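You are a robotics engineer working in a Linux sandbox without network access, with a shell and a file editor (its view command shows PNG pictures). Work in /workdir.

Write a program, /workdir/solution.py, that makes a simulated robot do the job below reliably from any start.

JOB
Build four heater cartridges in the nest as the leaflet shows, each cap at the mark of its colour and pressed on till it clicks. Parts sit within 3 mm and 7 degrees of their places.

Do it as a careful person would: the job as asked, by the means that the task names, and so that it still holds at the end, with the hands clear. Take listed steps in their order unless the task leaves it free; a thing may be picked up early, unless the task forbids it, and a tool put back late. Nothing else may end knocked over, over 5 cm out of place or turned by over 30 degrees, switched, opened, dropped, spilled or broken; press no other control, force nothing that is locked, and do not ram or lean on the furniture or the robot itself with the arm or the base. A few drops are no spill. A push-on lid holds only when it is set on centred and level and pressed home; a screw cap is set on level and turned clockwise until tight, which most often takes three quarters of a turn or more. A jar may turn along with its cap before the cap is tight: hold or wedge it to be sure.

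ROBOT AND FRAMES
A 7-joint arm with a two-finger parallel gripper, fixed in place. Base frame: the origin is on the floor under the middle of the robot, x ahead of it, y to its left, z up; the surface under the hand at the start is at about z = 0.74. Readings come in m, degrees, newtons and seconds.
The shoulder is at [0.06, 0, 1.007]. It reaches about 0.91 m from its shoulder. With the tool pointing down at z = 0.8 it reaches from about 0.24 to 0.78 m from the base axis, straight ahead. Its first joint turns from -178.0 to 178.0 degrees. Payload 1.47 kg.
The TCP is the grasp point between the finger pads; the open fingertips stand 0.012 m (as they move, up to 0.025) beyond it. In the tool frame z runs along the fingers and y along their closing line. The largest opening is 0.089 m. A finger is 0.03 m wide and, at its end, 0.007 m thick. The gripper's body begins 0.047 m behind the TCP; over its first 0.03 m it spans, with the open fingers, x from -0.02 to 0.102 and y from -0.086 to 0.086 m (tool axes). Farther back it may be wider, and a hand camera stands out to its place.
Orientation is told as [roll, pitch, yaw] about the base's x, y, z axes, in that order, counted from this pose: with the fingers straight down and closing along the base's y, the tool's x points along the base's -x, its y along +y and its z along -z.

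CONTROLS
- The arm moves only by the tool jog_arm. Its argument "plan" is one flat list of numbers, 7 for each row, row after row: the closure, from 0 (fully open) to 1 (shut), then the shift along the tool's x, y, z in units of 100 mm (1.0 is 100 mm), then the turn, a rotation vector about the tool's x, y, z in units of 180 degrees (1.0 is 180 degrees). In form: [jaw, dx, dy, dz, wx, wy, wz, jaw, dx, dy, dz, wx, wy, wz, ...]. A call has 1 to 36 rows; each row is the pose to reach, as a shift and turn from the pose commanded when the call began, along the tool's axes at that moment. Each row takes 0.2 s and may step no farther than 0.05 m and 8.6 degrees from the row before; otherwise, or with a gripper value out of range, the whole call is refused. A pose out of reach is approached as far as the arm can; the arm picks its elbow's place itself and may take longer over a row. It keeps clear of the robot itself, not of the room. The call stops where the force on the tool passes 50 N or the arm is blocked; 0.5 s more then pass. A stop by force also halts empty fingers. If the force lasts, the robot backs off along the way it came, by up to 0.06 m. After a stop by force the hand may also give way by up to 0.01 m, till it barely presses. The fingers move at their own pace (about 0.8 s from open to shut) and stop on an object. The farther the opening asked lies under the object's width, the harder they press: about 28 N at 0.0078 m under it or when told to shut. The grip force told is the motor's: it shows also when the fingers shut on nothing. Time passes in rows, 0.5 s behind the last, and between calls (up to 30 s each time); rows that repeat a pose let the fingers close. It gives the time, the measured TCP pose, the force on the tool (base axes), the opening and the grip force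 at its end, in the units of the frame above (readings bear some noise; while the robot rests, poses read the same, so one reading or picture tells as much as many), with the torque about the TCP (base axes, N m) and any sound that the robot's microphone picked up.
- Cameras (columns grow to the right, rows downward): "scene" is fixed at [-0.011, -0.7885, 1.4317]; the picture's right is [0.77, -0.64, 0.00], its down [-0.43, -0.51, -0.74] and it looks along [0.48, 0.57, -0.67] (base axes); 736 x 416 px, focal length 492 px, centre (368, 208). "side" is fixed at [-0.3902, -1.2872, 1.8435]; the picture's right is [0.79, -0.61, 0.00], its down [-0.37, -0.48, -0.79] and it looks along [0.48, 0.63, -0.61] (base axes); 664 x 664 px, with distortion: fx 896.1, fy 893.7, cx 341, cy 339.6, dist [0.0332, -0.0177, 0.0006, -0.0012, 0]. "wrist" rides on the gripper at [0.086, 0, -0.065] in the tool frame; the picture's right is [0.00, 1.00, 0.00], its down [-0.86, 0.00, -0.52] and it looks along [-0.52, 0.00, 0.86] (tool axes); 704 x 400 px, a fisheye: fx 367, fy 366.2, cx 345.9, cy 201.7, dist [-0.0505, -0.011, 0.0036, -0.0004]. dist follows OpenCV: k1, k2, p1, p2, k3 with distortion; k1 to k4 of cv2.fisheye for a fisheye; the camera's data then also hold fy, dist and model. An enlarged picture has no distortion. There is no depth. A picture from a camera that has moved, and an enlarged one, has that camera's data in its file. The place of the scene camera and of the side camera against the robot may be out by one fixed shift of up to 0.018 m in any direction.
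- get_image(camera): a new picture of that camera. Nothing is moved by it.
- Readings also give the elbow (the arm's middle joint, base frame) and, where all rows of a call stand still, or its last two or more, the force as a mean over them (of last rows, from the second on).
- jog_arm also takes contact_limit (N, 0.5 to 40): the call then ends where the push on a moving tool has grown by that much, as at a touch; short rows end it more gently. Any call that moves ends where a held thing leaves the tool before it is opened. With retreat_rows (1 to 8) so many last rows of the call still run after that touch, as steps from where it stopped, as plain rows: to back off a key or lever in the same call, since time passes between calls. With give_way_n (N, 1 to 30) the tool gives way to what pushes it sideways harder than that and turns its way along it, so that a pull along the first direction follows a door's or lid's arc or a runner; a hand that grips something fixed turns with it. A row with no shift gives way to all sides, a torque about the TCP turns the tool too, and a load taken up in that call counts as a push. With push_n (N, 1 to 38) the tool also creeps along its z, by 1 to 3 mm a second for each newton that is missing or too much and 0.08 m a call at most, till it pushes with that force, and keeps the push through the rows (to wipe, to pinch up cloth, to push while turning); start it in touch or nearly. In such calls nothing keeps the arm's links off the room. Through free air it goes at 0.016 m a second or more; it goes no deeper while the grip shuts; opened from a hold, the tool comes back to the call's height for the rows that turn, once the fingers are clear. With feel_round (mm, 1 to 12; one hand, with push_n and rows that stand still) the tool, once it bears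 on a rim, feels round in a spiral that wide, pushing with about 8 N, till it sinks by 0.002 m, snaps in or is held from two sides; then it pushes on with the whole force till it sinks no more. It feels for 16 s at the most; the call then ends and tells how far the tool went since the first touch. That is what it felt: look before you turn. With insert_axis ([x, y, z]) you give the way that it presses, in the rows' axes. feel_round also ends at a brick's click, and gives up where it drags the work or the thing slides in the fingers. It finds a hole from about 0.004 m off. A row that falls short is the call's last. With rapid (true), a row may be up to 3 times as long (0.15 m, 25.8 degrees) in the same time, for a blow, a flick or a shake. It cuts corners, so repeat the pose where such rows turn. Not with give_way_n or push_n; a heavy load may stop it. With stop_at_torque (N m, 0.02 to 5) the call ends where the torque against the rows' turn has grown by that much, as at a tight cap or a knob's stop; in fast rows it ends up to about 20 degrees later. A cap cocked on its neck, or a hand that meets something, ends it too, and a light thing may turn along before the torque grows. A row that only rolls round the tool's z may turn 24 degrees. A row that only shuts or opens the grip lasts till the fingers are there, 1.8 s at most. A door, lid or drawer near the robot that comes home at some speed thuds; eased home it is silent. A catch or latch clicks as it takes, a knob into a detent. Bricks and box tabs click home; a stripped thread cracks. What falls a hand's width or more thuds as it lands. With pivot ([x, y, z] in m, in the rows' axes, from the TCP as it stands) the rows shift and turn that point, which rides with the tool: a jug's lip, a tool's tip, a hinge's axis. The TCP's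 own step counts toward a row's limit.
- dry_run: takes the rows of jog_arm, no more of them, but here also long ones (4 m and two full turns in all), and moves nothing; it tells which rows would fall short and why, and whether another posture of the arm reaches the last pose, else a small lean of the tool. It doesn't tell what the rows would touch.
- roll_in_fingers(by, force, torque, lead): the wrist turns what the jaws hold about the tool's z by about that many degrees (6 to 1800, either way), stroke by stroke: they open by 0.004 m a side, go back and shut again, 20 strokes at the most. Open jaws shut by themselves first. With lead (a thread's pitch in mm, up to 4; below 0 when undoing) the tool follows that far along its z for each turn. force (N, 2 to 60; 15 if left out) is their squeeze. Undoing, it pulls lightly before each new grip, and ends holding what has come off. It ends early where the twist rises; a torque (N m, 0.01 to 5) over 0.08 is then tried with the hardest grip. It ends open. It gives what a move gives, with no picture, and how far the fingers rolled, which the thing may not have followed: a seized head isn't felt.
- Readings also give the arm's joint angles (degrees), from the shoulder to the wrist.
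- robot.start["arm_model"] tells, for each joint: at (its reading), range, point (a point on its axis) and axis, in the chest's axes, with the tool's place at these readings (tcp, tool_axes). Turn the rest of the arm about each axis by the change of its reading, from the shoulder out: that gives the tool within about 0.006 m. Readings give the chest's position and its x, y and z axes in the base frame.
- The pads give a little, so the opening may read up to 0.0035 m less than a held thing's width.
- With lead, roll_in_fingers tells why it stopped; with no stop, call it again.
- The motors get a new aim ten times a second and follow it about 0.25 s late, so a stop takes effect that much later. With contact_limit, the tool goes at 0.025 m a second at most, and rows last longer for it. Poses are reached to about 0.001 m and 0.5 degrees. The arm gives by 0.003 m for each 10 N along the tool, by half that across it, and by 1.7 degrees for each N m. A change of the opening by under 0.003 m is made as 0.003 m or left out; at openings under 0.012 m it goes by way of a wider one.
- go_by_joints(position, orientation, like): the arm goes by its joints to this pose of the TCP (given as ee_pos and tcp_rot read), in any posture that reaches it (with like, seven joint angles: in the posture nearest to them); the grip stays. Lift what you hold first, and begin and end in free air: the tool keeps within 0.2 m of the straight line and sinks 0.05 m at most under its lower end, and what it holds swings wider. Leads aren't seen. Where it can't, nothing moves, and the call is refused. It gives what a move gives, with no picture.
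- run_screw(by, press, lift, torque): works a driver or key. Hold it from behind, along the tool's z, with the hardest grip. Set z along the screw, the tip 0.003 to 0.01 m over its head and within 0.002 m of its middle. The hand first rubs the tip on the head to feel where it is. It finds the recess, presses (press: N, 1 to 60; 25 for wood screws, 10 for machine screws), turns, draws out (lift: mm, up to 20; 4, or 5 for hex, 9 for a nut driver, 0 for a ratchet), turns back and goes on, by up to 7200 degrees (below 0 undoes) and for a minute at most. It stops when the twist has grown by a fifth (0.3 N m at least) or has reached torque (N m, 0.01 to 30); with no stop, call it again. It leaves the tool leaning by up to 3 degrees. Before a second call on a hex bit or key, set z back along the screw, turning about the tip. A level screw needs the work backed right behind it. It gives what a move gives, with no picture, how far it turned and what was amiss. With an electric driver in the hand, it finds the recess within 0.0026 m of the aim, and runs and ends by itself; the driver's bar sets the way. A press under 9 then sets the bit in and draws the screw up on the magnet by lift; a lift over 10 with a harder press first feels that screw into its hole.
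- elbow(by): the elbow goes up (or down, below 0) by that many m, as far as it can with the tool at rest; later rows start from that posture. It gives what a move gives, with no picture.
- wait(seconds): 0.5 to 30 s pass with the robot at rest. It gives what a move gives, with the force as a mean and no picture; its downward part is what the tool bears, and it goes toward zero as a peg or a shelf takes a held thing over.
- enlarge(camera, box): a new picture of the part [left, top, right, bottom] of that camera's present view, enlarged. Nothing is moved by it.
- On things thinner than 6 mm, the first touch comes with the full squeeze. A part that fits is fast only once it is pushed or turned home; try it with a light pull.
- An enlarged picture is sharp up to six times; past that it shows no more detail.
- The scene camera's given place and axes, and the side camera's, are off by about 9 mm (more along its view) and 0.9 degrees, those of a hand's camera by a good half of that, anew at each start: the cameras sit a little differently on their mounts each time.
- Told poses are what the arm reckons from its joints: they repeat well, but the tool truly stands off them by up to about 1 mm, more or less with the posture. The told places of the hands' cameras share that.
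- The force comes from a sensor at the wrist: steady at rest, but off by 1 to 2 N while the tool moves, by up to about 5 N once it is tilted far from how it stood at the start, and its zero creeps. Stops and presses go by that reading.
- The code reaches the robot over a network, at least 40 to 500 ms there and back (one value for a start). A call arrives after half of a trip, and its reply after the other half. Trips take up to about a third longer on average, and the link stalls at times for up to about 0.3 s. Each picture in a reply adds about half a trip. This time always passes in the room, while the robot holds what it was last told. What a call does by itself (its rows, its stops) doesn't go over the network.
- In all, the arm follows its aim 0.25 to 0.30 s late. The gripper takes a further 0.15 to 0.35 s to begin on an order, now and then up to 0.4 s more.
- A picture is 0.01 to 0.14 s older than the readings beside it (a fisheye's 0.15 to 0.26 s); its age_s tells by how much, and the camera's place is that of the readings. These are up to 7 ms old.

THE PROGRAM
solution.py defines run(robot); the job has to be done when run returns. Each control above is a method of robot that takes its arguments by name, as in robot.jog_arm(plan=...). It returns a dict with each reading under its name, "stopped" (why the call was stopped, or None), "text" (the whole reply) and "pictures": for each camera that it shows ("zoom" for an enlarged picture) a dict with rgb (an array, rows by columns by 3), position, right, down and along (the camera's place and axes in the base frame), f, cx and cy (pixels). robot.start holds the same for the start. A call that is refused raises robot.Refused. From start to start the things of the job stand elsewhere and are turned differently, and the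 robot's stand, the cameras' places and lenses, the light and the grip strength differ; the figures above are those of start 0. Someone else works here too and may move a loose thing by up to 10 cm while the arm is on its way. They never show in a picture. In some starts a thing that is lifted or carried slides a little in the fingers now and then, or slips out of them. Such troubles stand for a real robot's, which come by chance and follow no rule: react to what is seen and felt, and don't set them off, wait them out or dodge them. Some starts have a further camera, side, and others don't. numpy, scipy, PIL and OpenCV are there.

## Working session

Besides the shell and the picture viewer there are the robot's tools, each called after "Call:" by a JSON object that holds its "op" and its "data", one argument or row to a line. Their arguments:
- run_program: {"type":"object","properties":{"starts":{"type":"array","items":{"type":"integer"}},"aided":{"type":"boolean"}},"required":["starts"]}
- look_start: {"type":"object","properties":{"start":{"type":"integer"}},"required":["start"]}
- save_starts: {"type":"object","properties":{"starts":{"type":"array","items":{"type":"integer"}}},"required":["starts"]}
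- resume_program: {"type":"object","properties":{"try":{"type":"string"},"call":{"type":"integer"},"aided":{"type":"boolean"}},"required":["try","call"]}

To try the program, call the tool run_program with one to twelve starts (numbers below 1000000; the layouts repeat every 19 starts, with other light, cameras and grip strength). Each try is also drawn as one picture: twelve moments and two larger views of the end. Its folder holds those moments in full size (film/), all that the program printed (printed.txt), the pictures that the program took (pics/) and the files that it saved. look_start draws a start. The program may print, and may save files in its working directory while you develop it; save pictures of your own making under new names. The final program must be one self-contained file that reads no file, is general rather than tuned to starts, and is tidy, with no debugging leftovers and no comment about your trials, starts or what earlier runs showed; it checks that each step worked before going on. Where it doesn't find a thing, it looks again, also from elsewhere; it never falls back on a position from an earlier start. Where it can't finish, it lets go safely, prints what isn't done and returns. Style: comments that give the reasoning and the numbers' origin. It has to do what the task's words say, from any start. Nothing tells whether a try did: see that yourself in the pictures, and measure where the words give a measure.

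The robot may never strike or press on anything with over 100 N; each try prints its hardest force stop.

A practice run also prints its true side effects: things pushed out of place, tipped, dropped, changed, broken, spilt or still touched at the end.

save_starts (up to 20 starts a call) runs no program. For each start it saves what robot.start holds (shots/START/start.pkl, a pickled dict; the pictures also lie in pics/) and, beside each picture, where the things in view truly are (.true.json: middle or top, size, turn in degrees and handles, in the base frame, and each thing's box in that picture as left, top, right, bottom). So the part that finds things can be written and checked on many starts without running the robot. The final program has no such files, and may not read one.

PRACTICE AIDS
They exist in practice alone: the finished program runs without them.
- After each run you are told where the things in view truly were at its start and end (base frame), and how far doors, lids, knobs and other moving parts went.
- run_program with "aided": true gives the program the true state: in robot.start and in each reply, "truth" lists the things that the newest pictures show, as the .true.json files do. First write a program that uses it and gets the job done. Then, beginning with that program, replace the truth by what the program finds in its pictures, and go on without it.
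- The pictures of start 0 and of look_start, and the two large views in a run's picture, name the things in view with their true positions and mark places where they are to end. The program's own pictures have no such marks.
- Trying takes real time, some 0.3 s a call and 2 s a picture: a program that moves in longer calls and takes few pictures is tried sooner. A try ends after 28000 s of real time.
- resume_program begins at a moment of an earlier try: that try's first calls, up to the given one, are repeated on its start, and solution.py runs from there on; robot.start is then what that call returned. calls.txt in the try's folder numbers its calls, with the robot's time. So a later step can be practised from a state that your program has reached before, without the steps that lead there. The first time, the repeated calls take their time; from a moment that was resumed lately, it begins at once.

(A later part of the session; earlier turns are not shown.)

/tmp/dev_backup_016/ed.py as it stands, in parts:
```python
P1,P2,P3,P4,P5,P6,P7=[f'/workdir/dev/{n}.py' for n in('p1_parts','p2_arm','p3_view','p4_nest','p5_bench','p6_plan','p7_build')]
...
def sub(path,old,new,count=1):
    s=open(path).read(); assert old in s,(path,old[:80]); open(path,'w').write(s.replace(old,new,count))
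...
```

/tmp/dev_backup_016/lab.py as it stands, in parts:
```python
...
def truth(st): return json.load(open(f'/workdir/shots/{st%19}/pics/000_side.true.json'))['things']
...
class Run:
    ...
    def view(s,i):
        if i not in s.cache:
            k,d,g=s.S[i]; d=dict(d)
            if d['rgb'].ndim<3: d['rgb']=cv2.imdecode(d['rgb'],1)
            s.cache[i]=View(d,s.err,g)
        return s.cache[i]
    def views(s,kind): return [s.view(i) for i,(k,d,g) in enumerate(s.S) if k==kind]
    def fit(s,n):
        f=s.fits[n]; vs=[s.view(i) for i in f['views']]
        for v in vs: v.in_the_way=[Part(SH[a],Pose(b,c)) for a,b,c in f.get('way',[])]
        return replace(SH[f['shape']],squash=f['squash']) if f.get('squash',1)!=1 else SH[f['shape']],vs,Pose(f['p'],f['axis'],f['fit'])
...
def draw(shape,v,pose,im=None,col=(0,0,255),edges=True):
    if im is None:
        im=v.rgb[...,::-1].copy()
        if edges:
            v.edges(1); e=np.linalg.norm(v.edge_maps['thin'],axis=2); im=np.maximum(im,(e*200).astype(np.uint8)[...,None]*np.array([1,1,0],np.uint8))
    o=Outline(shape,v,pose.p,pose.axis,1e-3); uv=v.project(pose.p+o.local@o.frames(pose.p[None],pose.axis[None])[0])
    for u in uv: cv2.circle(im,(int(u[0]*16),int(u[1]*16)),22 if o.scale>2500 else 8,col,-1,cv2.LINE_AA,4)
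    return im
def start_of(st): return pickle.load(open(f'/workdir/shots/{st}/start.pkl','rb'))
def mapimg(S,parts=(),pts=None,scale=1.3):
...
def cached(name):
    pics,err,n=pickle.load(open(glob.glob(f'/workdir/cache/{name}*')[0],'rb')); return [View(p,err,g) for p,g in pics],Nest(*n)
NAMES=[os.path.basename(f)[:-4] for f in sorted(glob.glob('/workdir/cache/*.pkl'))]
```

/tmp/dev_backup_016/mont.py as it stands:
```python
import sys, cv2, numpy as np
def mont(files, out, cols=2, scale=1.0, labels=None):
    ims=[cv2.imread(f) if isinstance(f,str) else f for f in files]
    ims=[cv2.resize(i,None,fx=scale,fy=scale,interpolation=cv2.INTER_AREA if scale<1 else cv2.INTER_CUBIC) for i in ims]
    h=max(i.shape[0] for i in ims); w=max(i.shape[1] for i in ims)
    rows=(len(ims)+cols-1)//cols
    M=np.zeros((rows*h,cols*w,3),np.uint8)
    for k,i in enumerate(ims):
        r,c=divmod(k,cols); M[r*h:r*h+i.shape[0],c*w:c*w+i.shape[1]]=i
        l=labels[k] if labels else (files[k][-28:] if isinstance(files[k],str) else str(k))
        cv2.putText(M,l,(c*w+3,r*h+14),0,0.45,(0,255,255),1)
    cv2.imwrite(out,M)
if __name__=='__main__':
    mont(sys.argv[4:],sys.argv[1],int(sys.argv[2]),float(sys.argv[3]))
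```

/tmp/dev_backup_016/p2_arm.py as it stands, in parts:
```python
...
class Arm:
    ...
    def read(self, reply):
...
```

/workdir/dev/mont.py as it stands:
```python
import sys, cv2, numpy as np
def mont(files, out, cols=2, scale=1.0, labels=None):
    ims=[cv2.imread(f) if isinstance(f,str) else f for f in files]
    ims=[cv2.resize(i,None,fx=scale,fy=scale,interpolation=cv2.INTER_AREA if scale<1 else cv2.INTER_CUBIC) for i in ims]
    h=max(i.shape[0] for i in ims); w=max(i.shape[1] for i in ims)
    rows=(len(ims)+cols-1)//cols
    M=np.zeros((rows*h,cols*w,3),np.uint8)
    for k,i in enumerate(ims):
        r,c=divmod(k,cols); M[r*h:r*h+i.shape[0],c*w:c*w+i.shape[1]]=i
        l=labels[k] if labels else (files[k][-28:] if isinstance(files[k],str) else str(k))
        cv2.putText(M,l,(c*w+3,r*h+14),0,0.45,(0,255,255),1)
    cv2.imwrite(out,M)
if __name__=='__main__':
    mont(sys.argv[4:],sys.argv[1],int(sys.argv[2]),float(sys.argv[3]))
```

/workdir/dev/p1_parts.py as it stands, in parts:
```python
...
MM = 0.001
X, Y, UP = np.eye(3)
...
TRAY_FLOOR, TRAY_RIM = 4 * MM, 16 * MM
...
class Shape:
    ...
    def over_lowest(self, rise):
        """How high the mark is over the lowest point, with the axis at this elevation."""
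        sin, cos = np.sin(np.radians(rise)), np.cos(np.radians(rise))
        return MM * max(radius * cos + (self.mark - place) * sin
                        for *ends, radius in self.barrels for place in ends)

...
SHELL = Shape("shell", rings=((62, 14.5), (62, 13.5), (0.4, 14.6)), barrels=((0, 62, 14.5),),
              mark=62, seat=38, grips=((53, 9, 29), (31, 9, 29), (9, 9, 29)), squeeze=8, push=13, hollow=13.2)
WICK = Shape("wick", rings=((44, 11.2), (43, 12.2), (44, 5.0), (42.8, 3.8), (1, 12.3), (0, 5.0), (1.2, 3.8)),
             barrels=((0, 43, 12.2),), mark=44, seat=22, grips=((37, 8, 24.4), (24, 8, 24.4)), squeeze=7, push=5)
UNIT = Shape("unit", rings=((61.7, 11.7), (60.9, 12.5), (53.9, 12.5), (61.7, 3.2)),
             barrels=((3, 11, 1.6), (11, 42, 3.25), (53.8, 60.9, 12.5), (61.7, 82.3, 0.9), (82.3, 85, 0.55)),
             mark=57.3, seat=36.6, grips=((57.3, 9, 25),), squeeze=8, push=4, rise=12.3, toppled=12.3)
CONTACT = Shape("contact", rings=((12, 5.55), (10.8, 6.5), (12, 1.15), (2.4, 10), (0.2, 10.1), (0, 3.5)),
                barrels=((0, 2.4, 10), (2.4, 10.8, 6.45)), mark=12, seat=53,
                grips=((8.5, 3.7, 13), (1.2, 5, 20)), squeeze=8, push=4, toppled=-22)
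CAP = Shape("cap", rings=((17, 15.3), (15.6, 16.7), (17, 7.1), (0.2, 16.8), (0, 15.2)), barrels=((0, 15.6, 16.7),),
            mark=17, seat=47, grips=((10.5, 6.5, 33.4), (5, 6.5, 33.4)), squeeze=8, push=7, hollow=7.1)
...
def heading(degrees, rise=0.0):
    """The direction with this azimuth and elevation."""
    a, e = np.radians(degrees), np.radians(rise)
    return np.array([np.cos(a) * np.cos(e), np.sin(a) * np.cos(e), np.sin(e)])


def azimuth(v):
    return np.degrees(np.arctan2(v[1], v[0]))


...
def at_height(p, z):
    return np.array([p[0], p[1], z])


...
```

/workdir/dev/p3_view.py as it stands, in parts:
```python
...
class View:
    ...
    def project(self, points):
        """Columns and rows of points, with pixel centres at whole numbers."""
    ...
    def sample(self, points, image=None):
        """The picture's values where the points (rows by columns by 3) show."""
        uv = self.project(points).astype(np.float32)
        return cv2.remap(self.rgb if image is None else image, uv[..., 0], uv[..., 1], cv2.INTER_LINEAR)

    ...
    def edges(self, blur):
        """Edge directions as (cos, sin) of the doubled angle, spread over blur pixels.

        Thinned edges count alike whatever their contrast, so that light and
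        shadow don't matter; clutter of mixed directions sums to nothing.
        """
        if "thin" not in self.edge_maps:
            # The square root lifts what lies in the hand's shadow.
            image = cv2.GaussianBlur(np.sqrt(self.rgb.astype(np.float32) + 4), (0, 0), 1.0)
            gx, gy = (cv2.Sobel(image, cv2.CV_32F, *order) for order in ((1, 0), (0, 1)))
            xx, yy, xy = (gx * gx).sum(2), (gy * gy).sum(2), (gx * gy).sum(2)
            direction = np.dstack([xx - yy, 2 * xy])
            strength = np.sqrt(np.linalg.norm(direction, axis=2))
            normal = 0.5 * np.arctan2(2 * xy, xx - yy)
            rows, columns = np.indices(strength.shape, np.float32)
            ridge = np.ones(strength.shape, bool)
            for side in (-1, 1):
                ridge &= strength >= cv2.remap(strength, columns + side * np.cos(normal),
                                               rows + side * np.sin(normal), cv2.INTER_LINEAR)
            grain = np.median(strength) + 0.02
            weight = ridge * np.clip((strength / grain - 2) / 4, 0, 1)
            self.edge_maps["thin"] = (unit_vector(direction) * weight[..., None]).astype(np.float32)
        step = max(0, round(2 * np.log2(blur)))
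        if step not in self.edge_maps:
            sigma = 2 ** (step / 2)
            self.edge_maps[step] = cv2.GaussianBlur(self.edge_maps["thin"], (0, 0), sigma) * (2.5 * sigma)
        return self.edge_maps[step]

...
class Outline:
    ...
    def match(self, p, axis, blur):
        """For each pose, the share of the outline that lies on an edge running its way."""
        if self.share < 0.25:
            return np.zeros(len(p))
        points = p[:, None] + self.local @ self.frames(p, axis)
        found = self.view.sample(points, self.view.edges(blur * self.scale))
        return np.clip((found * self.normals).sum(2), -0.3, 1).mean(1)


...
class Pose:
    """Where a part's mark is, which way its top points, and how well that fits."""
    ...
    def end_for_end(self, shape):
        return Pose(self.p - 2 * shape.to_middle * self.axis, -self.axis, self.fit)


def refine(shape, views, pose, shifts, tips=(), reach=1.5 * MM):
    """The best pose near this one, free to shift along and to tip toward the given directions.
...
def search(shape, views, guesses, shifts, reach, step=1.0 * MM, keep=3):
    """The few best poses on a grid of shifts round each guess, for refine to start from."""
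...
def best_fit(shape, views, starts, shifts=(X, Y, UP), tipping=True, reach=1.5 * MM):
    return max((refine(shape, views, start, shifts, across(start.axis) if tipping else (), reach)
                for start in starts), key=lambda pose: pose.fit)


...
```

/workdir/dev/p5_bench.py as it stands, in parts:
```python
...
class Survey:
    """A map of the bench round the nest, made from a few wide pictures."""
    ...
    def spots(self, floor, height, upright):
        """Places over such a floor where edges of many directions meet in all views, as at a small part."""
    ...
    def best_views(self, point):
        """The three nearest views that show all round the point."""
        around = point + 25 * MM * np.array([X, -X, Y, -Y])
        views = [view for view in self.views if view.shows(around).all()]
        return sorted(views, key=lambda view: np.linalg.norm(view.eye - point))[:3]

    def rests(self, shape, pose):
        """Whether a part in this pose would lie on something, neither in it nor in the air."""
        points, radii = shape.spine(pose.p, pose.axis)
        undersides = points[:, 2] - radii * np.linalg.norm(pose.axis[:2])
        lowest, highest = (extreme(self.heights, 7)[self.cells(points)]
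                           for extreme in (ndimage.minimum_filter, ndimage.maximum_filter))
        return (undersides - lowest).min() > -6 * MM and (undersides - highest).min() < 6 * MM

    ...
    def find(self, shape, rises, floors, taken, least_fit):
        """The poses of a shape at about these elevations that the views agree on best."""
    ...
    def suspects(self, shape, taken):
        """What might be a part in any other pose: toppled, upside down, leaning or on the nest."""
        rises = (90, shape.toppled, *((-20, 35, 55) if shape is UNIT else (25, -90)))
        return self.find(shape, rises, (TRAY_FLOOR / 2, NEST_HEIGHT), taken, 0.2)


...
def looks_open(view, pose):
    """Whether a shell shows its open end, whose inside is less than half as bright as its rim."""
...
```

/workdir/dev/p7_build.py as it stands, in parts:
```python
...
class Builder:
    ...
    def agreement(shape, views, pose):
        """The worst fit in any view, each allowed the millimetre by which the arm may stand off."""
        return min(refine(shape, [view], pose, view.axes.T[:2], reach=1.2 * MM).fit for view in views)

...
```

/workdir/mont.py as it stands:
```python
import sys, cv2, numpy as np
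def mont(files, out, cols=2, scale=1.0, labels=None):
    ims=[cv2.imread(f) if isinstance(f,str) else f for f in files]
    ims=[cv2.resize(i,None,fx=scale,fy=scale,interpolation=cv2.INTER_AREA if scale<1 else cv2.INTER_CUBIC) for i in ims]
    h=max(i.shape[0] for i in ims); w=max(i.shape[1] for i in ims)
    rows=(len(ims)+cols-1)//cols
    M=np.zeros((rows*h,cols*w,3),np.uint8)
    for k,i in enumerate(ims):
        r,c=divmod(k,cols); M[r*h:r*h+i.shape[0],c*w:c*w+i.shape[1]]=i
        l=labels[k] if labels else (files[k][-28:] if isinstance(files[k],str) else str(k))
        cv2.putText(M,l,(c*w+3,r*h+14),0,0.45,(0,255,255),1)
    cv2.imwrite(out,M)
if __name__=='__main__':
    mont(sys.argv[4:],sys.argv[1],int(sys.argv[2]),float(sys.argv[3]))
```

```bash
cd /workdir && head -62 runs/019_start10/log.txt | cut -c1-190; rm -f /tmp/a.png; python3 -c "
exec(open('dev/lab.py').read())
r=Run('019_start10'); V=r.views('survey')
mont([v.rgb[...,::-1] for v in (V[0],V[2],V[5],V[10])],'/tmp/a.png',2,1.0,['0','2','5','10'])
print(NAMES)
"
```

```text
  #1 t78 inspect unit fit 0.55 p [0.5483 0.3765 0.7528] off-vertical 78.3 
  #2 t83 inspect unit fit 0.45 p [ 0.7991 -0.1     0.759 ] off-vertical 77.5 
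  #3 t93 inspect unit fit 0.47 p [ 0.8417 -0.0172  0.7528] off-vertical 78.4 
  #4 t125 inspect wick fit 0.17 p [0.4666 0.7555 0.7544] off-vertical 64.3 
  #5 t135 inspect wick fit 0.19 p [ 0.665  -0.0363  0.7921] off-vertical 76.7 
  #6 t145 inspect wick fit 0.25 p [0.543  0.1727 0.7709] off-vertical 86.0 
  #7 t153 inspect wick fit 0.29 p [0.4984 0.2713 0.754 ] off-vertical 12.4 
  #8 t158 inspect wick fit 0.13 p [ 0.5331 -0.0508  0.7449] off-vertical 79.0 
  #9 t194 inspect unit fit 0.48 p [ 0.7998 -0.0993  0.7528] off-vertical 78.1 
  #10 t202 inspect unit fit 0.14 p [ 0.7007 -0.0033  0.7517] off-vertical 96.4 
  #11 t211 inspect unit fit 0.08 p [0.7584 0.0533 0.7582] off-vertical 91.6 
  #12 t220 inspect unit fit 0.23 p [0.4102 0.2921 0.7664] off-vertical 90.0 
  #13 t229 inspect unit fit 0.22 p [0.4909 0.2693 0.7484] off-vertical 15.9 
  #14 t236 inspect unit fit 0.17 p [0.5333 0.2288 0.7478] off-vertical 14.3 
  #15 t256 inspect contact fit 0.78 p [ 0.5903 -0.045   0.756 ] off-vertical 1.1 
stock shell:0.67,0.58,0.55,0.52 wick:0.50,0.46,0.42 unit:0.48,0.47,0.55 contact:0.78,0.49,0.46,0.44 cap:0.74,0.65,0.64,0.54 346s nest [0.4754 0.2923 0.7698] err [-2.5 -3.6 -1.1  8.7 -3.1 -5.
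shell blue: at [0.2999 0.4124 0.8086] [0. 0. 1.] fit 0.67 tilt -0 [0. 0. 7.] cost 0.0 
  #16 t264 pick shell fit 0.89 p [0.3005 0.4119 0.8048] off-vertical 0.0 
    open? 72 183
    grip 28.8 27.4 f [-0.31 -0.08  0.18]
  #17 t277 held shell fit 0.80 p [0.5383 0.2279 0.844 ] off-vertical 0.1 hand [0.  0.7 7.6] 
  #18 t277 target bore fit 0.85 p [0.5371 0.2304 0.7698] off-vertical 0.0 
    lowered: short 20.8 aim-bore [ 0.1 -0.4] err [0.3 0.2] f [-0.4 -0.7 -0.3] []
  #19 t284 held shell fit 0.81 p [0.5376 0.2306 0.8435] off-vertical 0.9 hand [0.2 0.7 7.2] 
  #20 t284 target bore fit 0.84 p [0.537  0.23   0.7698] off-vertical 0.0 
    lowered: short -0.9 aim-bore [ 0.  -0.7] err [-0.2 -0.2] f [-1.6 -0.9  3.3] []
  #21 t288 held shell fit 0.77 p [0.537  0.2305 0.8073] off-vertical 0.1 hand [0.4 0.7 6.9] 
  #22 t294 seated shell fit 0.88 p [0.5372 0.2307 0.8072] off-vertical 0.0 off [ 0.2 -0.1 -0.6]
shell green: at [0.21   0.4719 0.8094] [0. 0. 1.] fit 0.58 tilt -0 [0. 0. 7.] cost 0.0 
  #23 t298 pick shell fit 0.87 p [0.2104 0.4712 0.8055] off-vertical 0.0 
    open? 87 220
    grip 28.4 27.4 f [-0.23 -0.26  0.33]
DROPPED shell 0.73 [0.488 0.278 0.916]
green shell: the shell is not in the fingers; looking again
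  #24 t318 seated shell fit 0.18 p [0.5014 0.2795 0.8036] off-vertical 0.0 off [ 5.4  7.7 -4.2]
  #25 t318 seated shell fit 0.20 p [0.4958 0.2716 0.8244] off-vertical 0.0 off [-0.1 -0.2 16.6]
  #26 t366 inspect wick fit 0.61 p [0.122  0.4336 0.7879] off-vertical 0.3 
  #27 t377 inspect shell fit 0.49 p [0.2874 0.4399 0.7528] off-vertical 89.9 
  #28 t392 inspect unit fit 0.39 p [0.1559 0.5001 0.7793] off-vertical 176.5 
  #29 t401 inspect contact fit 0.55 p [0.8493 0.4596 0.7919] off-vertical 50.2 
  #30 t411 inspect unit fit 0.27 p [0.4995 0.2729 0.7605] off-vertical 163.5 
  #31 t445 inspect unit fit 0.35 p [0.3932 0.3081 0.767 ] off-vertical 88.1 
  #32 t454 inspect unit fit 0.29 p [0.3924 0.309  0.7747] off-vertical 89.0 
  #33 t463 inspect unit fit 0.13 p [0.4909 0.2708 0.7533] off-vertical 166.5 
  #34 t470 inspect unit fit 0.08 p [0.7778 0.0356 0.7556] off-vertical 91.2 
  #35 t479 inspect unit fit 0.10 p [0.5706 0.2443 0.7549] off-vertical 92.1 
  #36 t487 inspect unit fit 0.11 p [0.7622 0.3384 0.775 ] off-vertical 84.3 
stock shell:0.49,0.55,0.52 wick:0.61,0.50,0.46,0.42 unit:0.47,0.55,0.48 contact:0.55,0.49,0.46,0.44 cap:0.74,0.64,0.65,0.54 183s nest [0.4754 0.2923 0.7698] err [-2.5 -3.6 -1.1  8.7 -3.1 -5.
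shell green: at [0.2874 0.4399 0.7528] [-0.49  0.87  0.  ] fit 0.49 tilt 90 [31.  0. 18.] cost 2.3 lay 3.9
  #37 t498 pick shell fit 0.45 p [0.2885 0.4385 0.7528] off-vertical 89.9 
    grip 28.4 27.1 f [-0.15 -0.11  0.25]
    go_by_joints no: it found no way there; nothing moved [-0.029  0.536  0.976] [  0.  77. 180.] [124.  44.   0.  77. -60. 111. 130.]
    open? 192 254
  #38 t529 inspect shell fit 0.83 p [-0.0241  0.5355  0.7398] off-vertical 179.9 
shell green: at [-0.0241  0.5355  0.7398] [-0. -0. -1.] fit 0.83 tilt 130 [41.  0. 50.] cost 0.4 lay 13.9
  #39 t542 pick shell fit 0.53 p [-0.0246  0.5342  0.7398] off-vertical 179.9 
    grip 28.8 26.9 f [-0.23  0.07  0.03]
  #40 t569 inspect shell fit 0.61 p [0.0458 0.5806 0.7543] off-vertical 90.1 
shell green: at [0.0458 0.5806 0.7543] [-0.01  1.   -0.  ] fit 0.61 tilt 70 [16.  0. 13.] cost 0.5 lay 1.9
  #41 t579 pick shell fit 0.65 p [0.046  0.5805 0.7543] off-vertical 90.1 
    grip 28.4 26.9 f [-0.01  0.07  0.07]
    go_by_joints no: it found no way there; nothing moved [0.03  0.583 0.952] [  0.  70. 180.] [115.  44.   0.  76. -60. 100. 127.]
['012_start0', '012_start2', '014_start1', '014_start4', '014_start5', '014_start6', '014_start7', '015_start11', '015_start15', '015_start17', '015_start18', '015_start3', '015_start8', '016_start12', '016_start13', '016_start16', '016_start9']
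```

View /tmp/a.png

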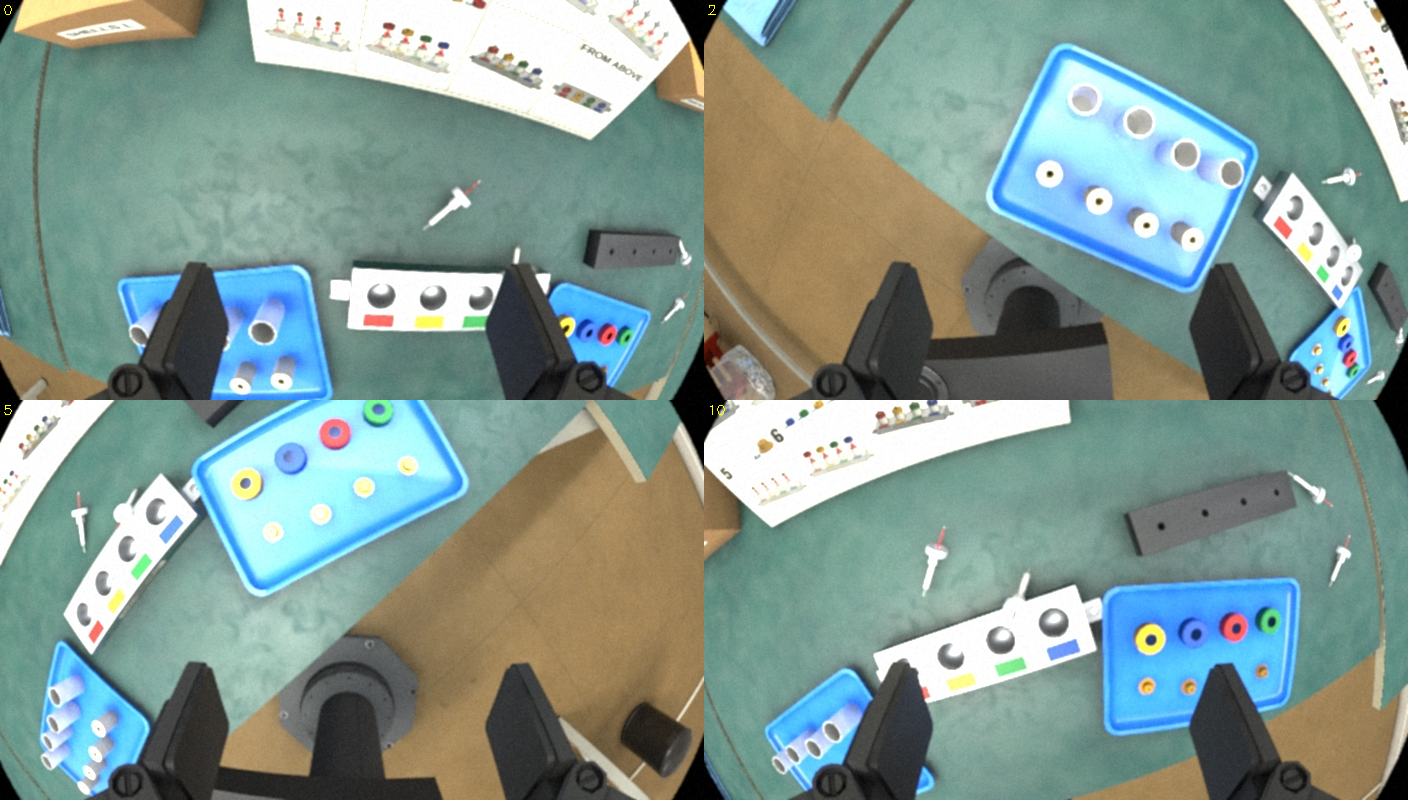

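```bash
cd /workdir && cat dev/mkcache.py; python3 dev/mkcache.py 2>&1 | tail -6; python3 -c "
exec(open('dev/lab.py').read())
for st in range(38):
    try: p=start_of(st)['pictures']['wrist']
    except Exception as e: continue
    g=p['rgb'].astype(np.float32); c=g[60:260,150:550]
    n=c-cv2.GaussianBlur(c,(0,0),1.5)
    print(st,'median',np.median(c).round(),'sat%',(100*(c.min(2)>250).mean()).round(1),'grain',np.median(np.abs(n)).round(2),end=' | ' if st%3!=2 else '\n')
print()
for n in NAMES:
    V,nest=cached(n); c=np.array([v.rgb[60:260,150:550] for v in V]).astype(np.float32)
    gr=np.median([np.median(np.abs(x-cv2.GaussianBlur(x,(0,0),1.5))) for x in c])
    print(n,'median',np.median(c).round(),'sat%',(100*(c.min(3)>250).mean()).round(1),'grain',gr.round(2))
"
```

```text
exec(open('dev/lab.py').read())
# cache: calibrated first survey for every run
os.makedirs('/workdir/cache',exist_ok=True)
for d in sorted(glob.glob('runs/01[2-9]_*/shots.pkl')+glob.glob('runs/0[2-9]?_*/shots.pkl')):
    name=d.split('/')[1]; out=f'cache/{name}.pkl'
    if os.path.exists(out): continue
    try:
        V,nest=load(name); vs=[v for t,v in V if t=='survey'][:11]
        if len(vs)<11: continue
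        err=np.r_[(vs[0].eye-vs[0].tool_p)@vs[0].tool_R-CAMERA_AT, Rotation.from_matrix(vs[0].tool_R.T@vs[0].axes@CAMERA_AXES.T).as_rotvec()]
        pickle.dump(([(v.picture,v.gap) for v in vs],err,(nest.middle,nest.back,list(nest.bores))),open(out,'wb'))
    except Exception as e: print(name,repr(e)[:80])
014_start3 Trouble("the nest's marks show in too few pictures to calibrate the camera")
017_start9 IndexError('list index out of range')
0 median 93.0 sat% 0.0 grain 1.02 | 1 median 88.0 sat% 0.0 grain 1.93 | 2 median 98.0 sat% 0.0 grain 1.35
3 median 92.0 sat% 0.0 grain 2.08 | 4 median 83.0 sat% 0.0 grain 1.72 | 5 median 83.0 sat% 0.0 grain 1.3
6 median 90.0 sat% 0.1 grain 0.64 | 7 median 104.0 sat% 0.9 grain 0.81 | 8 median 90.0 sat% 0.0 grain 0.85
9 median 99.0 sat% 0.2 grain 0.9 | 10 median 140.0 sat% 10.8 grain 1.76 | 11 median 100.0 sat% 0.2 grain 1.42
12 median 95.0 sat% 0.3 grain 1.2 | 13 median 79.0 sat% 0.0 grain 1.14 | 14 median 96.0 sat% 0.0 grain 0.74
15 median 87.0 sat% 0.0 grain 1.94 | 16 median 96.0 sat% 0.0 grain 1.04 | 17 median 86.0 sat% 0.0 grain 0.79
18 median 104.0 sat% 0.7 grain 0.84 | 19 median 112.0 sat% 1.4 grain 1.91 | 20 median 98.0 sat% 0.3 grain 0.91
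21 median 103.0 sat% 0.0 grain 1.02 | 22 median 103.0 sat% 6.1 grain 1.34 | 23 median 94.0 sat% 0.0 grain 0.59
24 median 100.0 sat% 0.0 grain 1.56 | 25 median 90.0 sat% 0.0 grain 1.18 | 26 median 95.0 sat% 0.1 grain 1.08
27 median 106.0 sat% 3.7 grain 0.89 | 28 median 92.0 sat% 0.0 grain 1.64 | 29 median 123.0 sat% 10.7 grain 0.69
30 median 97.0 sat% 0.0 grain 1.05 | 31 median 105.0 sat% 1.1 grain 0.69 | 32 median 97.0 sat% 1.5 grain 1.69
33 median 105.0 sat% 4.6 grain 2.01 | 34 median 68.0 sat% 0.0 grain 1.48 | 35 median 88.0 sat% 0.0 grain 0.61
36 median 84.0 sat% 0.0 grain 0.62 | 37 median 111.0 sat% 2.3 grain 0.81 | 
012_start0 median 96.0 sat% 0.2 grain 0.97
012_start2 median 98.0 sat% 0.0 grain 1.24
014_start1 median 89.0 sat% 0.0 grain 1.77
014_start4 median 102.0 sat% 0.8 grain 1.68
014_start5 median 97.0 sat% 0.5 grain 1.18
014_start6 median 97.0 sat% 0.8 grain 0.68
014_start7 median 110.0 sat% 0.9 grain 0.69
015_start11 median 101.0 sat% 0.7 grain 1.11
015_start15 median 94.0 sat% 0.1 grain 1.79
015_start17 median 87.0 sat% 0.0 grain 0.67
015_start18 median 101.0 sat% 0.2 grain 0.79
015_start3 median 101.0 sat% 0.5 grain 1.83
015_start8 median 92.0 sat% 0.0 grain 0.8
016_start12 median 96.0 sat% 0.2 grain 1.09
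016_start13 median 85.0 sat% 0.0 grain 1.27
016_start16 median 101.0 sat% 0.7 grain 1.17
016_start9 median 101.0 sat% 0.8 grain 0.92
018_start9 median 92.0 sat% 0.2 grain 0.89
019_start10 median 140.0 sat% 2.9 grain 1.57
019_start12 median 95.0 sat% 0.2 grain 1.11
019_start13 median 88.0 sat% 0.0 grain 1.26
019_start14 median 98.0 sat% 0.1 grain 0.67
019_start9 median 102.0 sat% 0.3 grain 0.92
```

```bash
cd /workdir && cat dev/odd_eval.py | head -50; python3 -c "
exec(open('dev/lab.py').read())
for t in truth(10):
    if 'unit' in t['name'] or 'wick' in t['name']: print({k:v for k,v in t.items() if k!='box'})
V,nest=cached('019_start10'); t=time.time(); S=Survey(V,nest); taken=[]
for sh in (CAP,SHELL,WICK,CONTACT,UNIT):
    f=S.find(sh,(90,-90) if sh in (CAP,CONTACT) else [sh.rise],[TRAY_FLOOR/2],taken,0.2)
    print(sh.name,[(p.pose.p[:2].round(3).tolist(),round(p.pose.fit,2)) for p in f[:7]],round(time.time()-t)); taken+=f[:4 if sh is not UNIT else 3]
f=S.suspects(UNIT,taken)
for p in f[:8]: print(p.pose.p,p.pose.axis,round(p.pose.fit,2))
print(time.time()-t)
cv2.imwrite('/tmp/m.png',mapimg(S,taken,pts=np.vstack([S.spots(fl,UNIT.over_lowest(r),False) for fl in (0.002,0.03) for r in (35,)]),scale=2))
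"
```

```text
exec(open('/workdir/dev/lab.py').read())
def scatter_sets(name):
    r=Run(name); V,nest=load(name); marks=[i for i,(k,d,g) in enumerate(r.S) if k=='mark']
    for i in marks:
        idx=[j for j in range(i,len(r.S)) if r.S[j][0]=='survey'][:11]
        T={}
        for k,d,g in r.S[i:idx[-1]+1]:
            if k=='truth':
                for t in (d if isinstance(d,list) else d['things']): T[(t['name'],tuple(np.round(t['centre'],2)))]=t
        yield SH[r.S[i][1]],[r.view(j) for j in idx],nest,list(T.values())
        r.cache={}
def centre(part):
    L={'shell':62,'wick':44,'unit':85.3,'contact':12,'cap':17}[part.shape.name]
    return part.pose.p+(L/2*MM-part.shape.below)*part.pose.axis
def report(found,T,shape):
    ts=[t for t in T if shape.name in t['name']]; out=[]; hit=set()
    for p in found:
        d=[np.linalg.norm(centre(p)-t['centre']) for t in ts]; j=int(np.argmin(d)) if d else None
        tilt=angle_between(p.pose.axis,UP)
        if d and d[j]<0.014: hit.add(j); out.append(f"{p.pose.fit:.2f}[{tilt:.0f}/{ts[j]['tilt']} {d[j]*1e3:.0f}mm]")
        else: out.append(f"{p.pose.fit:.2f}x{tilt:.0f}{p.colour[:1]}")
    return ' '.join(out[:9])+'  MISSED '+str([(t['tilt'],t['centre'][2]) for j,t in enumerate(ts) if j not in hit])
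{'name': 'large wick', 'centre': [0.122, 0.434, 0.766], 'size': [0.024, 0.024, 0.044], 'yaw': -33.0, 'tilt': 0, 'foot_top_z': [0.744, 0.788]}
{'name': 'large unit', 'centre': [0.787, -0.101, 0.75], 'size': [0.025, 0.025, 0.085], 'yaw': 95.0, 'tilt': 78, 'foot_top_z': [0.729, 0.771]}
{'name': 'large wick', 'centre': [0.165, 0.401, 0.766], 'size': [0.024, 0.024, 0.044], 'yaw': -33.0, 'tilt': 0, 'foot_top_z': [0.744, 0.788]}
{'name': 'large unit', 'centre': [0.546, 0.273, 0.771], 'size': [0.025, 0.025, 0.085], 'yaw': -126.0, 'tilt': 45, 'foot_top_z': [0.728, 0.813]}
{'name': 'large wick', 'centre': [0.21, 0.37, 0.766], 'size': [0.024, 0.024, 0.044], 'yaw': -33.0, 'tilt': 0, 'foot_top_z': [0.744, 0.788]}
{'name': 'large unit', 'centre': [0.535, 0.376, 0.75], 'size': [0.025, 0.025, 0.085], 'yaw': 93.0, 'tilt': 78, 'foot_top_z': [0.729, 0.771]}
{'name': 'large wick', 'centre': [0.259, 0.347, 0.766], 'size': [0.024, 0.024, 0.044], 'yaw': -33.0, 'tilt': 0, 'foot_top_z': [0.744, 0.788]}
{'name': 'large unit', 'centre': [0.843, -0.004, 0.75], 'size': [0.025, 0.025, 0.085], 'yaw': -1.0, 'tilt': 78, 'foot_top_z': [0.729, 0.771]}
cap [([0.651, -0.01], 0.74), ([0.592, 0.081], 0.65), ([0.621, 0.035], 0.64), ([0.564, 0.126], 0.54), ([0.305, 0.415], 0.28), ([0.344, 0.426], 0.25), ([0.692, -0.022], 0.24)] 3
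shell [([0.3, 0.412], 0.67), ([0.21, 0.472], 0.58), ([0.251, 0.435], 0.55), ([0.162, 0.497], 0.52)] 5
wick [([0.258, 0.347], 0.5), ([0.209, 0.37], 0.46), ([0.164, 0.401], 0.42), ([0.121, 0.433], 0.4)] 7
contact [([0.532, 0.048], 0.49), ([0.512, 0.098], 0.46), ([0.565, 0.003], 0.44), ([0.591, -0.043], 0.41), ([0.567, 0.198], 0.29), ([0.739, 0.324], 0.29), ([0.689, -0.022], 0.28)] 8
unit [([0.549, 0.378], 0.5), ([0.801, -0.098], 0.48), ([0.844, -0.017], 0.47), ([0.702, -0.035], 0.3), ([0.41, 0.291], 0.28)] 14
[ 0.7023 -0.0354  0.763 ] [ 0.4544 -0.8849  0.1025] 0.3
[0.7656 0.0481 0.7662] [0.6942 0.7    0.1678] 0.29
[0.4104 0.2912 0.7678] [0.69   0.7131 0.1238] 0.28
[0.5099 0.2712 0.8171] [ 0.4342 -0.0089  0.9008] 0.26
[0.5465 0.2361 0.8215] [0.2668 0.142  0.9532] 0.25
46.470545530319214<string>:46: RuntimeWarning: All-NaN slice encountered
```

```bash
cd /workdir && rm -f /tmp/a.png && python3 -c "
exec(open('dev/lab.py').read())
V,nest=cached('019_start10'); S=Survey(V,nest)
c=np.array([0.546,0.273,0.771]); print('back az',azimuth(nest.back),'rel',(c-nest.middle)@nest.along,(c-nest.middle)@nest.back)
vs=S.best_views(c)
gs=[Pose(c+UNIT.to_middle*heading(a,45),heading(a,45)) for a in range(0,360,10)]
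st=search(UNIT,vs,gs,(X,Y,UP),4*MM,1.5*MM,keep=4); p=best_fit(UNIT,vs,st,reach=2*MM); print(p, azimuth(p.axis),[round(refine(UNIT,[v],p,v.axes.T[:2],reach=1.2*MM).fit,2) for v in vs],S.rests(UNIT,p))
for fl in (0.002,0.03):
  for r in (35,55):
    sp=S.spots(fl,UNIT.over_lowest(r),False); d=np.linalg.norm(sp-p.p,axis=1); print(fl,r,len(sp),sp[np.argmin(d)]-p.p)
ims=[]
for v in vs:
    u=v.project(c).astype(int)
    for e in (False,True):
        im=draw(UNIT,v,p,edges=True) if e else v.rgb[...,::-1]
        ims.append(cv2.resize(cv2.getRectSubPix(np.ascontiguousarray(im),(100,100),tuple(map(float,u))),None,fx=4,fy=4,interpolation=cv2.INTER_CUBIC))
mont(ims[0::2]+ims[1::2],'/tmp/a.png',3,1.0,['']*6)
"
```

```text
back az 45.018296238849324 rel 0.06354635238389347 0.036255353051080616
Pose(p=array([0.5363, 0.2715, 0.7818]), axis=array([-0.7051, -0.1274,  0.6976]), fit=0.2981780767440796) -169.75865309807648 [0.24, 0.35, 0.33] True
0.002 35 64 [-0.      0.008  -0.0075]
0.002 55 59 [-0.0085  0.0108  0.0054]
0.03 35 41 [-0.0255 -0.0061  0.0205]
0.03 55 47 [-0.0198 -0.0061  0.0334]
```

View /tmp/a.png

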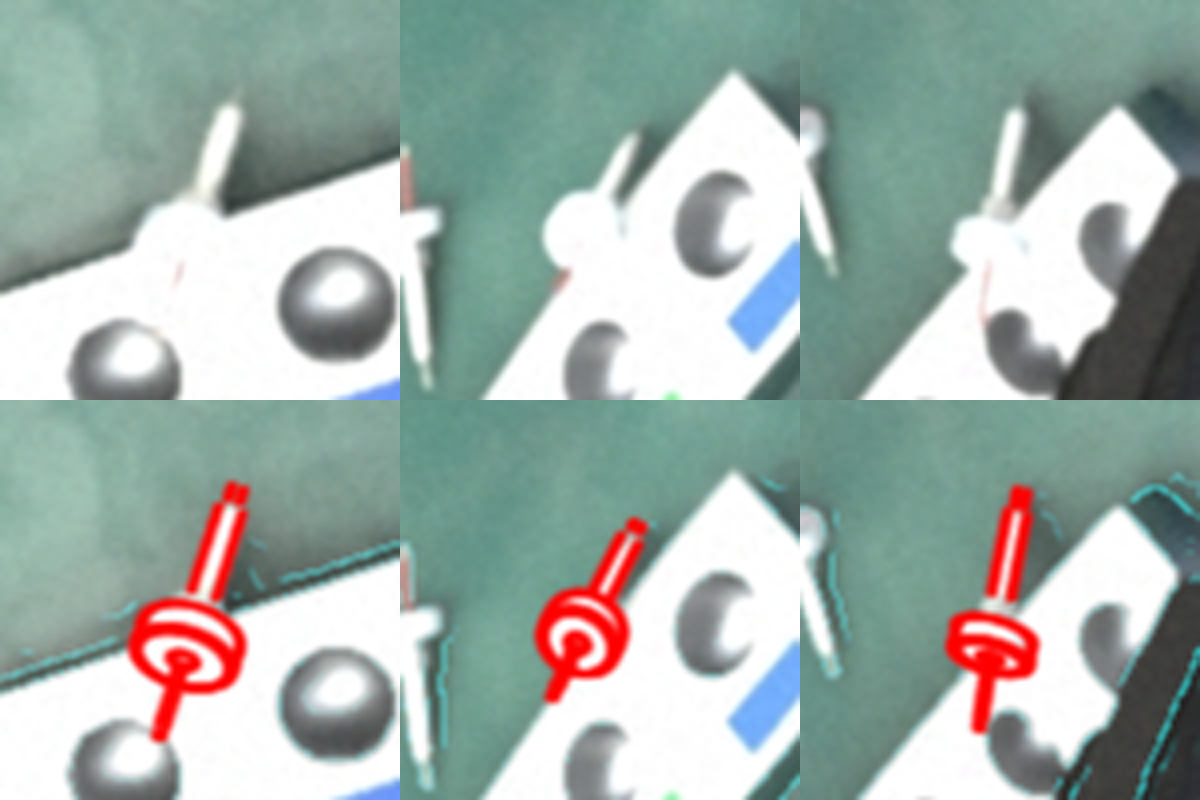

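```bash
cd /workdir && rm -rf /tmp/dev_backup_019 && cp -r dev /tmp/dev_backup_019 && cat dev/ed.py && python3 - <<'E'
exec(open('/workdir/dev/ed.py').read())
sub(P3,'''        """Edge directions as (cos, sin) of the doubled angle, spread over blur pixels.

        Thinned edges count alike whatever their contrast, so that light and
        shadow don't matter; clutter of mixed directions sums to nothing.
        """''','''        """Edge directions as (cos, sin) of the doubled angle, spread over blur pixels, and whether
        an edge could show there at all, which it can't in burnt-out white. All in thousandths.

        Thinned edges count alike whatever their contrast, so that light and
        shadow don't matter; clutter of mixed directions sums to nothing.
        """''')
sub(P3,'''            self.edge_maps[step] = cv2.GaussianBlur(self.edge_maps["thin"], (0, 0), sigma) * (2.5 * sigma)
''','''            spread = cv2.GaussianBlur(self.edge_maps["thin"], (0, 0), sigma) * (2.5 * sigma)
            unburnt = (cv2.blur(self.rgb, (3, 3)).min(2) < 246).astype(np.uint8)
            unburnt = cv2.dilate(unburnt, np.ones((2 * round(sigma) + 1,) * 2))
            self.edge_maps[step] = (1000 * np.dstack([spread, unburnt])).astype(np.int16)
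''')
sub(P3,'''        """For each pose, the share of the outline that lies on an edge running its way."""''','''        """For each pose, the share of the outline that lies on an edge running its way.
        Up to half of the outline is excused where the picture is burnt out."""''')
sub(P3,'''        found = self.view.sample(points, self.view.edges(blur * self.scale))
        return np.clip((found * self.normals).sum(2), -0.3, 1).mean(1)''','''        cos, sin, unburnt = np.moveaxis(self.view.sample(points, self.view.edges(blur * self.scale)), -1, 0)
        hits = np.clip(cos * self.normals[:, 0] + sin * self.normals[:, 1], -300, 1000)
        return hits.mean(1) / np.maximum(unburnt.mean(1), 500)''')
E
cat > /tmp/t.py <<'E'
exec(open('dev/lab.py').read())
V,nest=cached('019_start10'); t=time.time(); S=Survey(V,nest); taken=[]
for sh in (CAP,SHELL,WICK,CONTACT,UNIT):
    f=S.find(sh,(90,-90) if sh in (CAP,CONTACT) else [sh.rise],[TRAY_FLOOR/2],taken,0.2)
    print(sh.name,[(p.pose.p[:2].round(3).tolist(),round(p.pose.fit,2)) for p in f[:7]],round(time.time()-t)); taken+=f[:4 if sh is not UNIT else 3]
for rises in ((90,12.3,-20,35,55),(90,12.3,-20,25,37,48,60)):
    t=time.time(); f=S.find(UNIT,rises,(0.002,0.03),taken,0.2)
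    for p in f[:6]: print(p.pose.p,p.pose.axis,round(p.pose.fit,2))
    print(time.time()-t)
r=Run('019_start10')
for n in (1,2,3,4,7,9,12,13,14,26,27,28,29,30,31,32):
    sh,vs,p=r.fit(n); print(n,sh.name,round(p.fit,2),round(Builder.agreement(sh,vs,p),2))
E
python3 /tmp/t.py
```

```text
P1,P2,P3,P4,P5,P6,P7=[f'/workdir/dev/{n}.py' for n in('p1_parts','p2_arm','p3_view','p4_nest','p5_bench','p6_plan','p7_build')]
DBG='/workdir/dev/debug.py'
def sub(path,old,new,count=1):
    s=open(path).read(); assert old in s,(path,old[:80]); open(path,'w').write(s.replace(old,new,count))
def between(path,a,b,new):
    s=open(path).read(); i=s.index(a); j=s.index(b,i) if b else len(s); open(path,'w').write(s[:i]+new+s[j:])
cap [([0.651, -0.01], 0.74), ([0.592, 0.081], 0.65), ([0.621, 0.035], 0.64), ([0.564, 0.126], 0.54), ([0.304, 0.414], 0.28), ([0.166, 0.501], 0.23), ([0.344, 0.425], 0.22)] 3
shell [([0.3, 0.412], 0.67), ([0.21, 0.472], 0.58), ([0.251, 0.435], 0.55), ([0.162, 0.497], 0.52)] 4
wick [([0.258, 0.347], 0.54), ([0.209, 0.37], 0.49), ([0.164, 0.401], 0.45), ([0.121, 0.433], 0.43), ([0.536, 0.272], 0.29), ([0.536, 0.191], 0.21)] 6
contact [([0.532, 0.048], 0.5), ([0.512, 0.098], 0.48), ([0.565, 0.003], 0.45), ([0.486, 0.636], 0.45), ([0.591, -0.043], 0.44), ([0.739, 0.324], 0.39), ([0.567, 0.198], 0.34)] 7
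unit [([0.549, 0.378], 0.52), ([0.801, -0.098], 0.49), ([0.844, -0.017], 0.48), ([0.702, -0.035], 0.3)] 13
[0.5339 0.2729 0.7807] [-0.54    0.6978 -0.4706] 0.38
[0.5151 0.228  0.7787] [-0.6265 -0.7576  0.1832] 0.31
[0.5268 0.2168 0.7782] [-0.698  -0.6812  0.221 ] 0.29
[0.7656 0.0481 0.7662] [0.6942 0.7    0.1678] 0.29
[0.5097 0.2712 0.8169] [ 0.4643 -0.0075  0.8857] 0.28
27.385873317718506
[0.5367 0.2715 0.7815] [-0.6945 -0.1245  0.7086] 0.45
[0.5151 0.228  0.7787] [-0.6265 -0.7576  0.1832] 0.31
[0.8531 0.3972 0.799 ] [0.6058 0.464  0.6463] 0.3
[0.5268 0.2168 0.7782] [-0.698  -0.6812  0.221 ] 0.29
[0.7656 0.0481 0.7662] [0.6942 0.7    0.1678] 0.29
[0.5098 0.2712 0.817 ] [ 0.4531 -0.002   0.8915] 0.28
38.23675847053528
1 unit 0.55 0.6
2 unit 0.45 0.56
3 unit 0.47 0.54
4 wick 0.17 0.09
7 wick 0.29 0.28
9 unit 0.48 0.58
12 unit 0.23 0.26
13 unit 0.22 0.22
14 unit 0.17 0.21
26 wick 0.61 0.78
27 shell 0.49 0.54
28 unit 0.39 0.39
29 contact 0.55 0.55
30 unit 0.27 0.29
31 unit 0.35 0.38
32 unit 0.29 0.31
```

View /tmp/m.png

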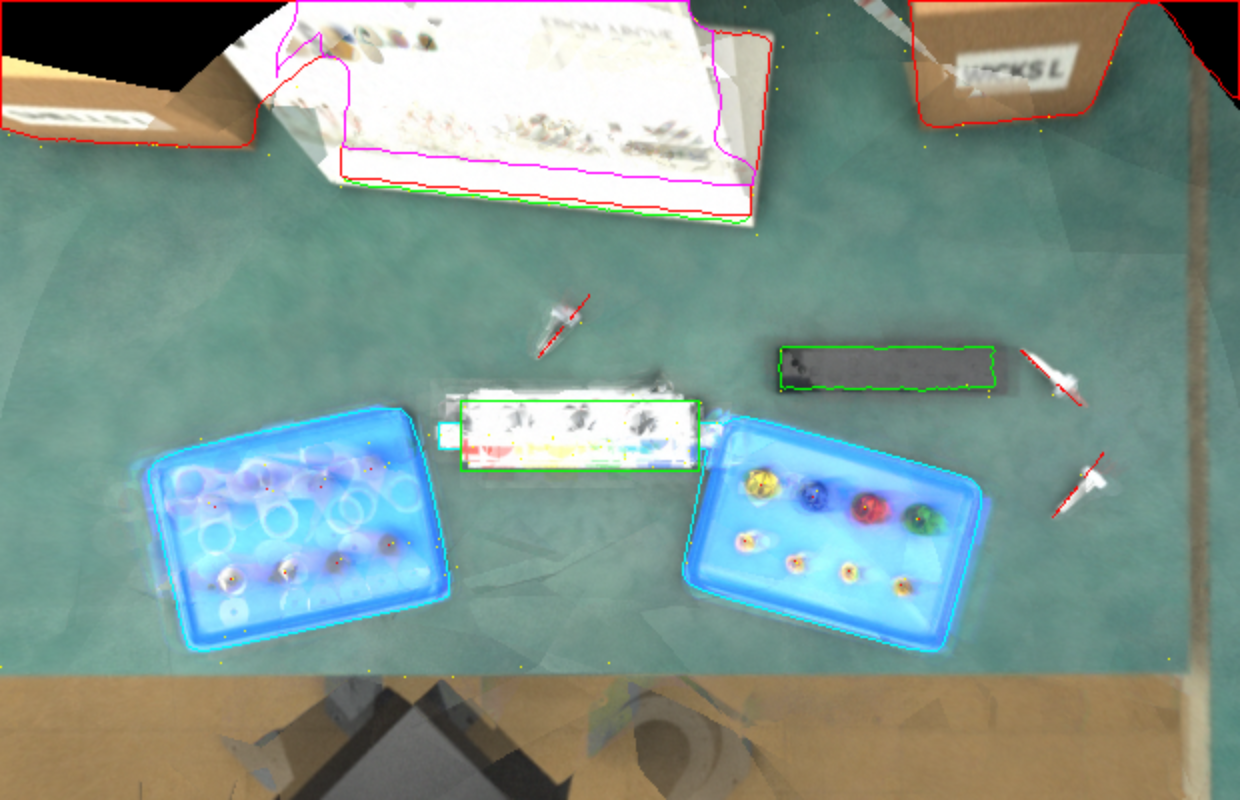

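```bash
cd /workdir && cat > /tmp/t.py <<'E'
exec(open('dev/lab.py').read())
rm=[]
for run,ns,z in (('019_start12',(243,247,251),0.7698),('019_start13',(199,209,223),0.7437)):
    r=Run(run)
    for n in ns:
        sh,vs,p=r.fit(n); mid=p.p-sh.to_middle*p.axis
        st=search(sh,vs,[Pose(at_height(mid,z),-UP)],(X,Y),10*MM,1*MM); q=best_fit(sh,vs,st,tipping=False)
        f=best_fit(sh,vs,[q])
        print(n,round(p.fit,2),'upside down',q.p,round(q.fit,2),round(Builder.agreement(sh,vs,q),2),'free',f.axis,round(Builder.agreement(sh,vs,f),2))
        rm.append((sh,vs,q))
ims=[]
for sh,vs,q in (rm[0],rm[3]):
    for v in vs:
        u=v.project(q.p); ims.append(cv2.resize(cv2.getRectSubPix(draw(sh,v,q,edges=True),(220,220),tuple(map(float,u))),None,fx=3,fy=3))
mont(ims,'/tmp/a.png',2,0.8,['']*4)
import io,contextlib
for d in sorted(glob.glob('runs/015_*')+glob.glob('runs/019_*')):
    if not os.path.exists(d+'/shots.pkl'): continue
    r=Run(d[5:]); out={}
    for n,f in r.fits.items():
        if f['shape']=='shell' and f['tag'] in('seated','inspect','pick') and f['fit']>0.55 and abs(f['axis'][2])>.99:
            sh,vs,p=r.fit(n)
            if p.axis[2]<0: p=p.end_for_end(sh)
            b=io.StringIO()
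            with contextlib.redirect_stdout(b): looks_open(vs[0],p)
            a,c=map(float,b.getvalue().split()[1:]); out.setdefault(f['tag'],[]).append(round(a/c,2))
    print(d[5:],out)
E
rm -f /tmp/a.png; python3 /tmp/t.py
```

```text
243 0.68 upside down [0.55   0.2001 0.7683] 0.46 0.31 free [ 0.0303 -0.0848 -0.9959] 0.31
247 0.62 upside down [0.5494 0.1995 0.7654] 0.45 0.29 free [ 0.0263 -0.0913 -0.9955] 0.29
251 0.7 upside down [0.5495 0.1997 0.7644] 0.45 0.28 free [ 0.0447 -0.185  -0.9817] 0.29
199 0.52 upside down [ 0.3992 -0.3509  0.7446] 0.49 0.51 free [ 0.0756  0.0896 -0.9931] 0.56
209 0.68 upside down [ 0.3974 -0.352   0.7365] 0.53 0.77 free [ 0.0544  0.0345 -0.9979] 0.68
223 0.62 upside down [ 0.3984 -0.3513  0.7414] 0.63 0.61 free [ 0.0358  0.0163 -0.9992] 0.62
015_start11 {'pick': [0.41, 0.39, 0.4, 0.4], 'seated': [0.33, 0.34, 0.35, 0.38]}
015_start15 {'pick': [0.43, 0.43, 0.42, 0.41], 'seated': [0.39, 0.33, 0.4, 0.36]}
015_start17 {'pick': [0.37, 0.36, 0.38, 0.38], 'seated': [0.31, 0.32, 0.34, 0.34]}
015_start18 {'pick': [0.37, 0.39, 0.37, 0.38], 'seated': [0.33, 0.34, 0.34, 0.34]}
015_start3 {'pick': [0.4, 0.41, 0.4, 0.42], 'seated': [0.31, 0.33, 0.34, 0.35]}
015_start8 {'pick': [0.39, 0.38, 0.38, 0.38], 'seated': [0.34, 0.34, 0.35, 0.37]}
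019_start10 {'pick': [0.39, 0.4, 1.09, 0.72, 1.02], 'seated': [0.32], 'inspect': [0.76, 1.0, 1.0, 0.81, 1.0, 0.78, 0.71]}
019_start12 {'pick': [0.38, 0.4, 0.39, 0.39, 1.07, 0.39], 'seated': [0.35, 0.34, 0.35, 0.36], 'inspect': [0.52]}
019_start13 {'pick': [0.4, 0.39, 0.38, 0.42, 0.37], 'inspect': [0.54], 'seated': [0.33, 0.34, 0.33, 0.34]}
019_start14 {'pick': [0.38, 0.37, 0.37, 0.38], 'seated': [0.33, 0.34, 0.35, 0.35]}
019_start9 {'pick': [0.46, 1.22, 0.44, 0.47], 'inspect': [1.01, 0.53], 'seated': [0.35]}
```

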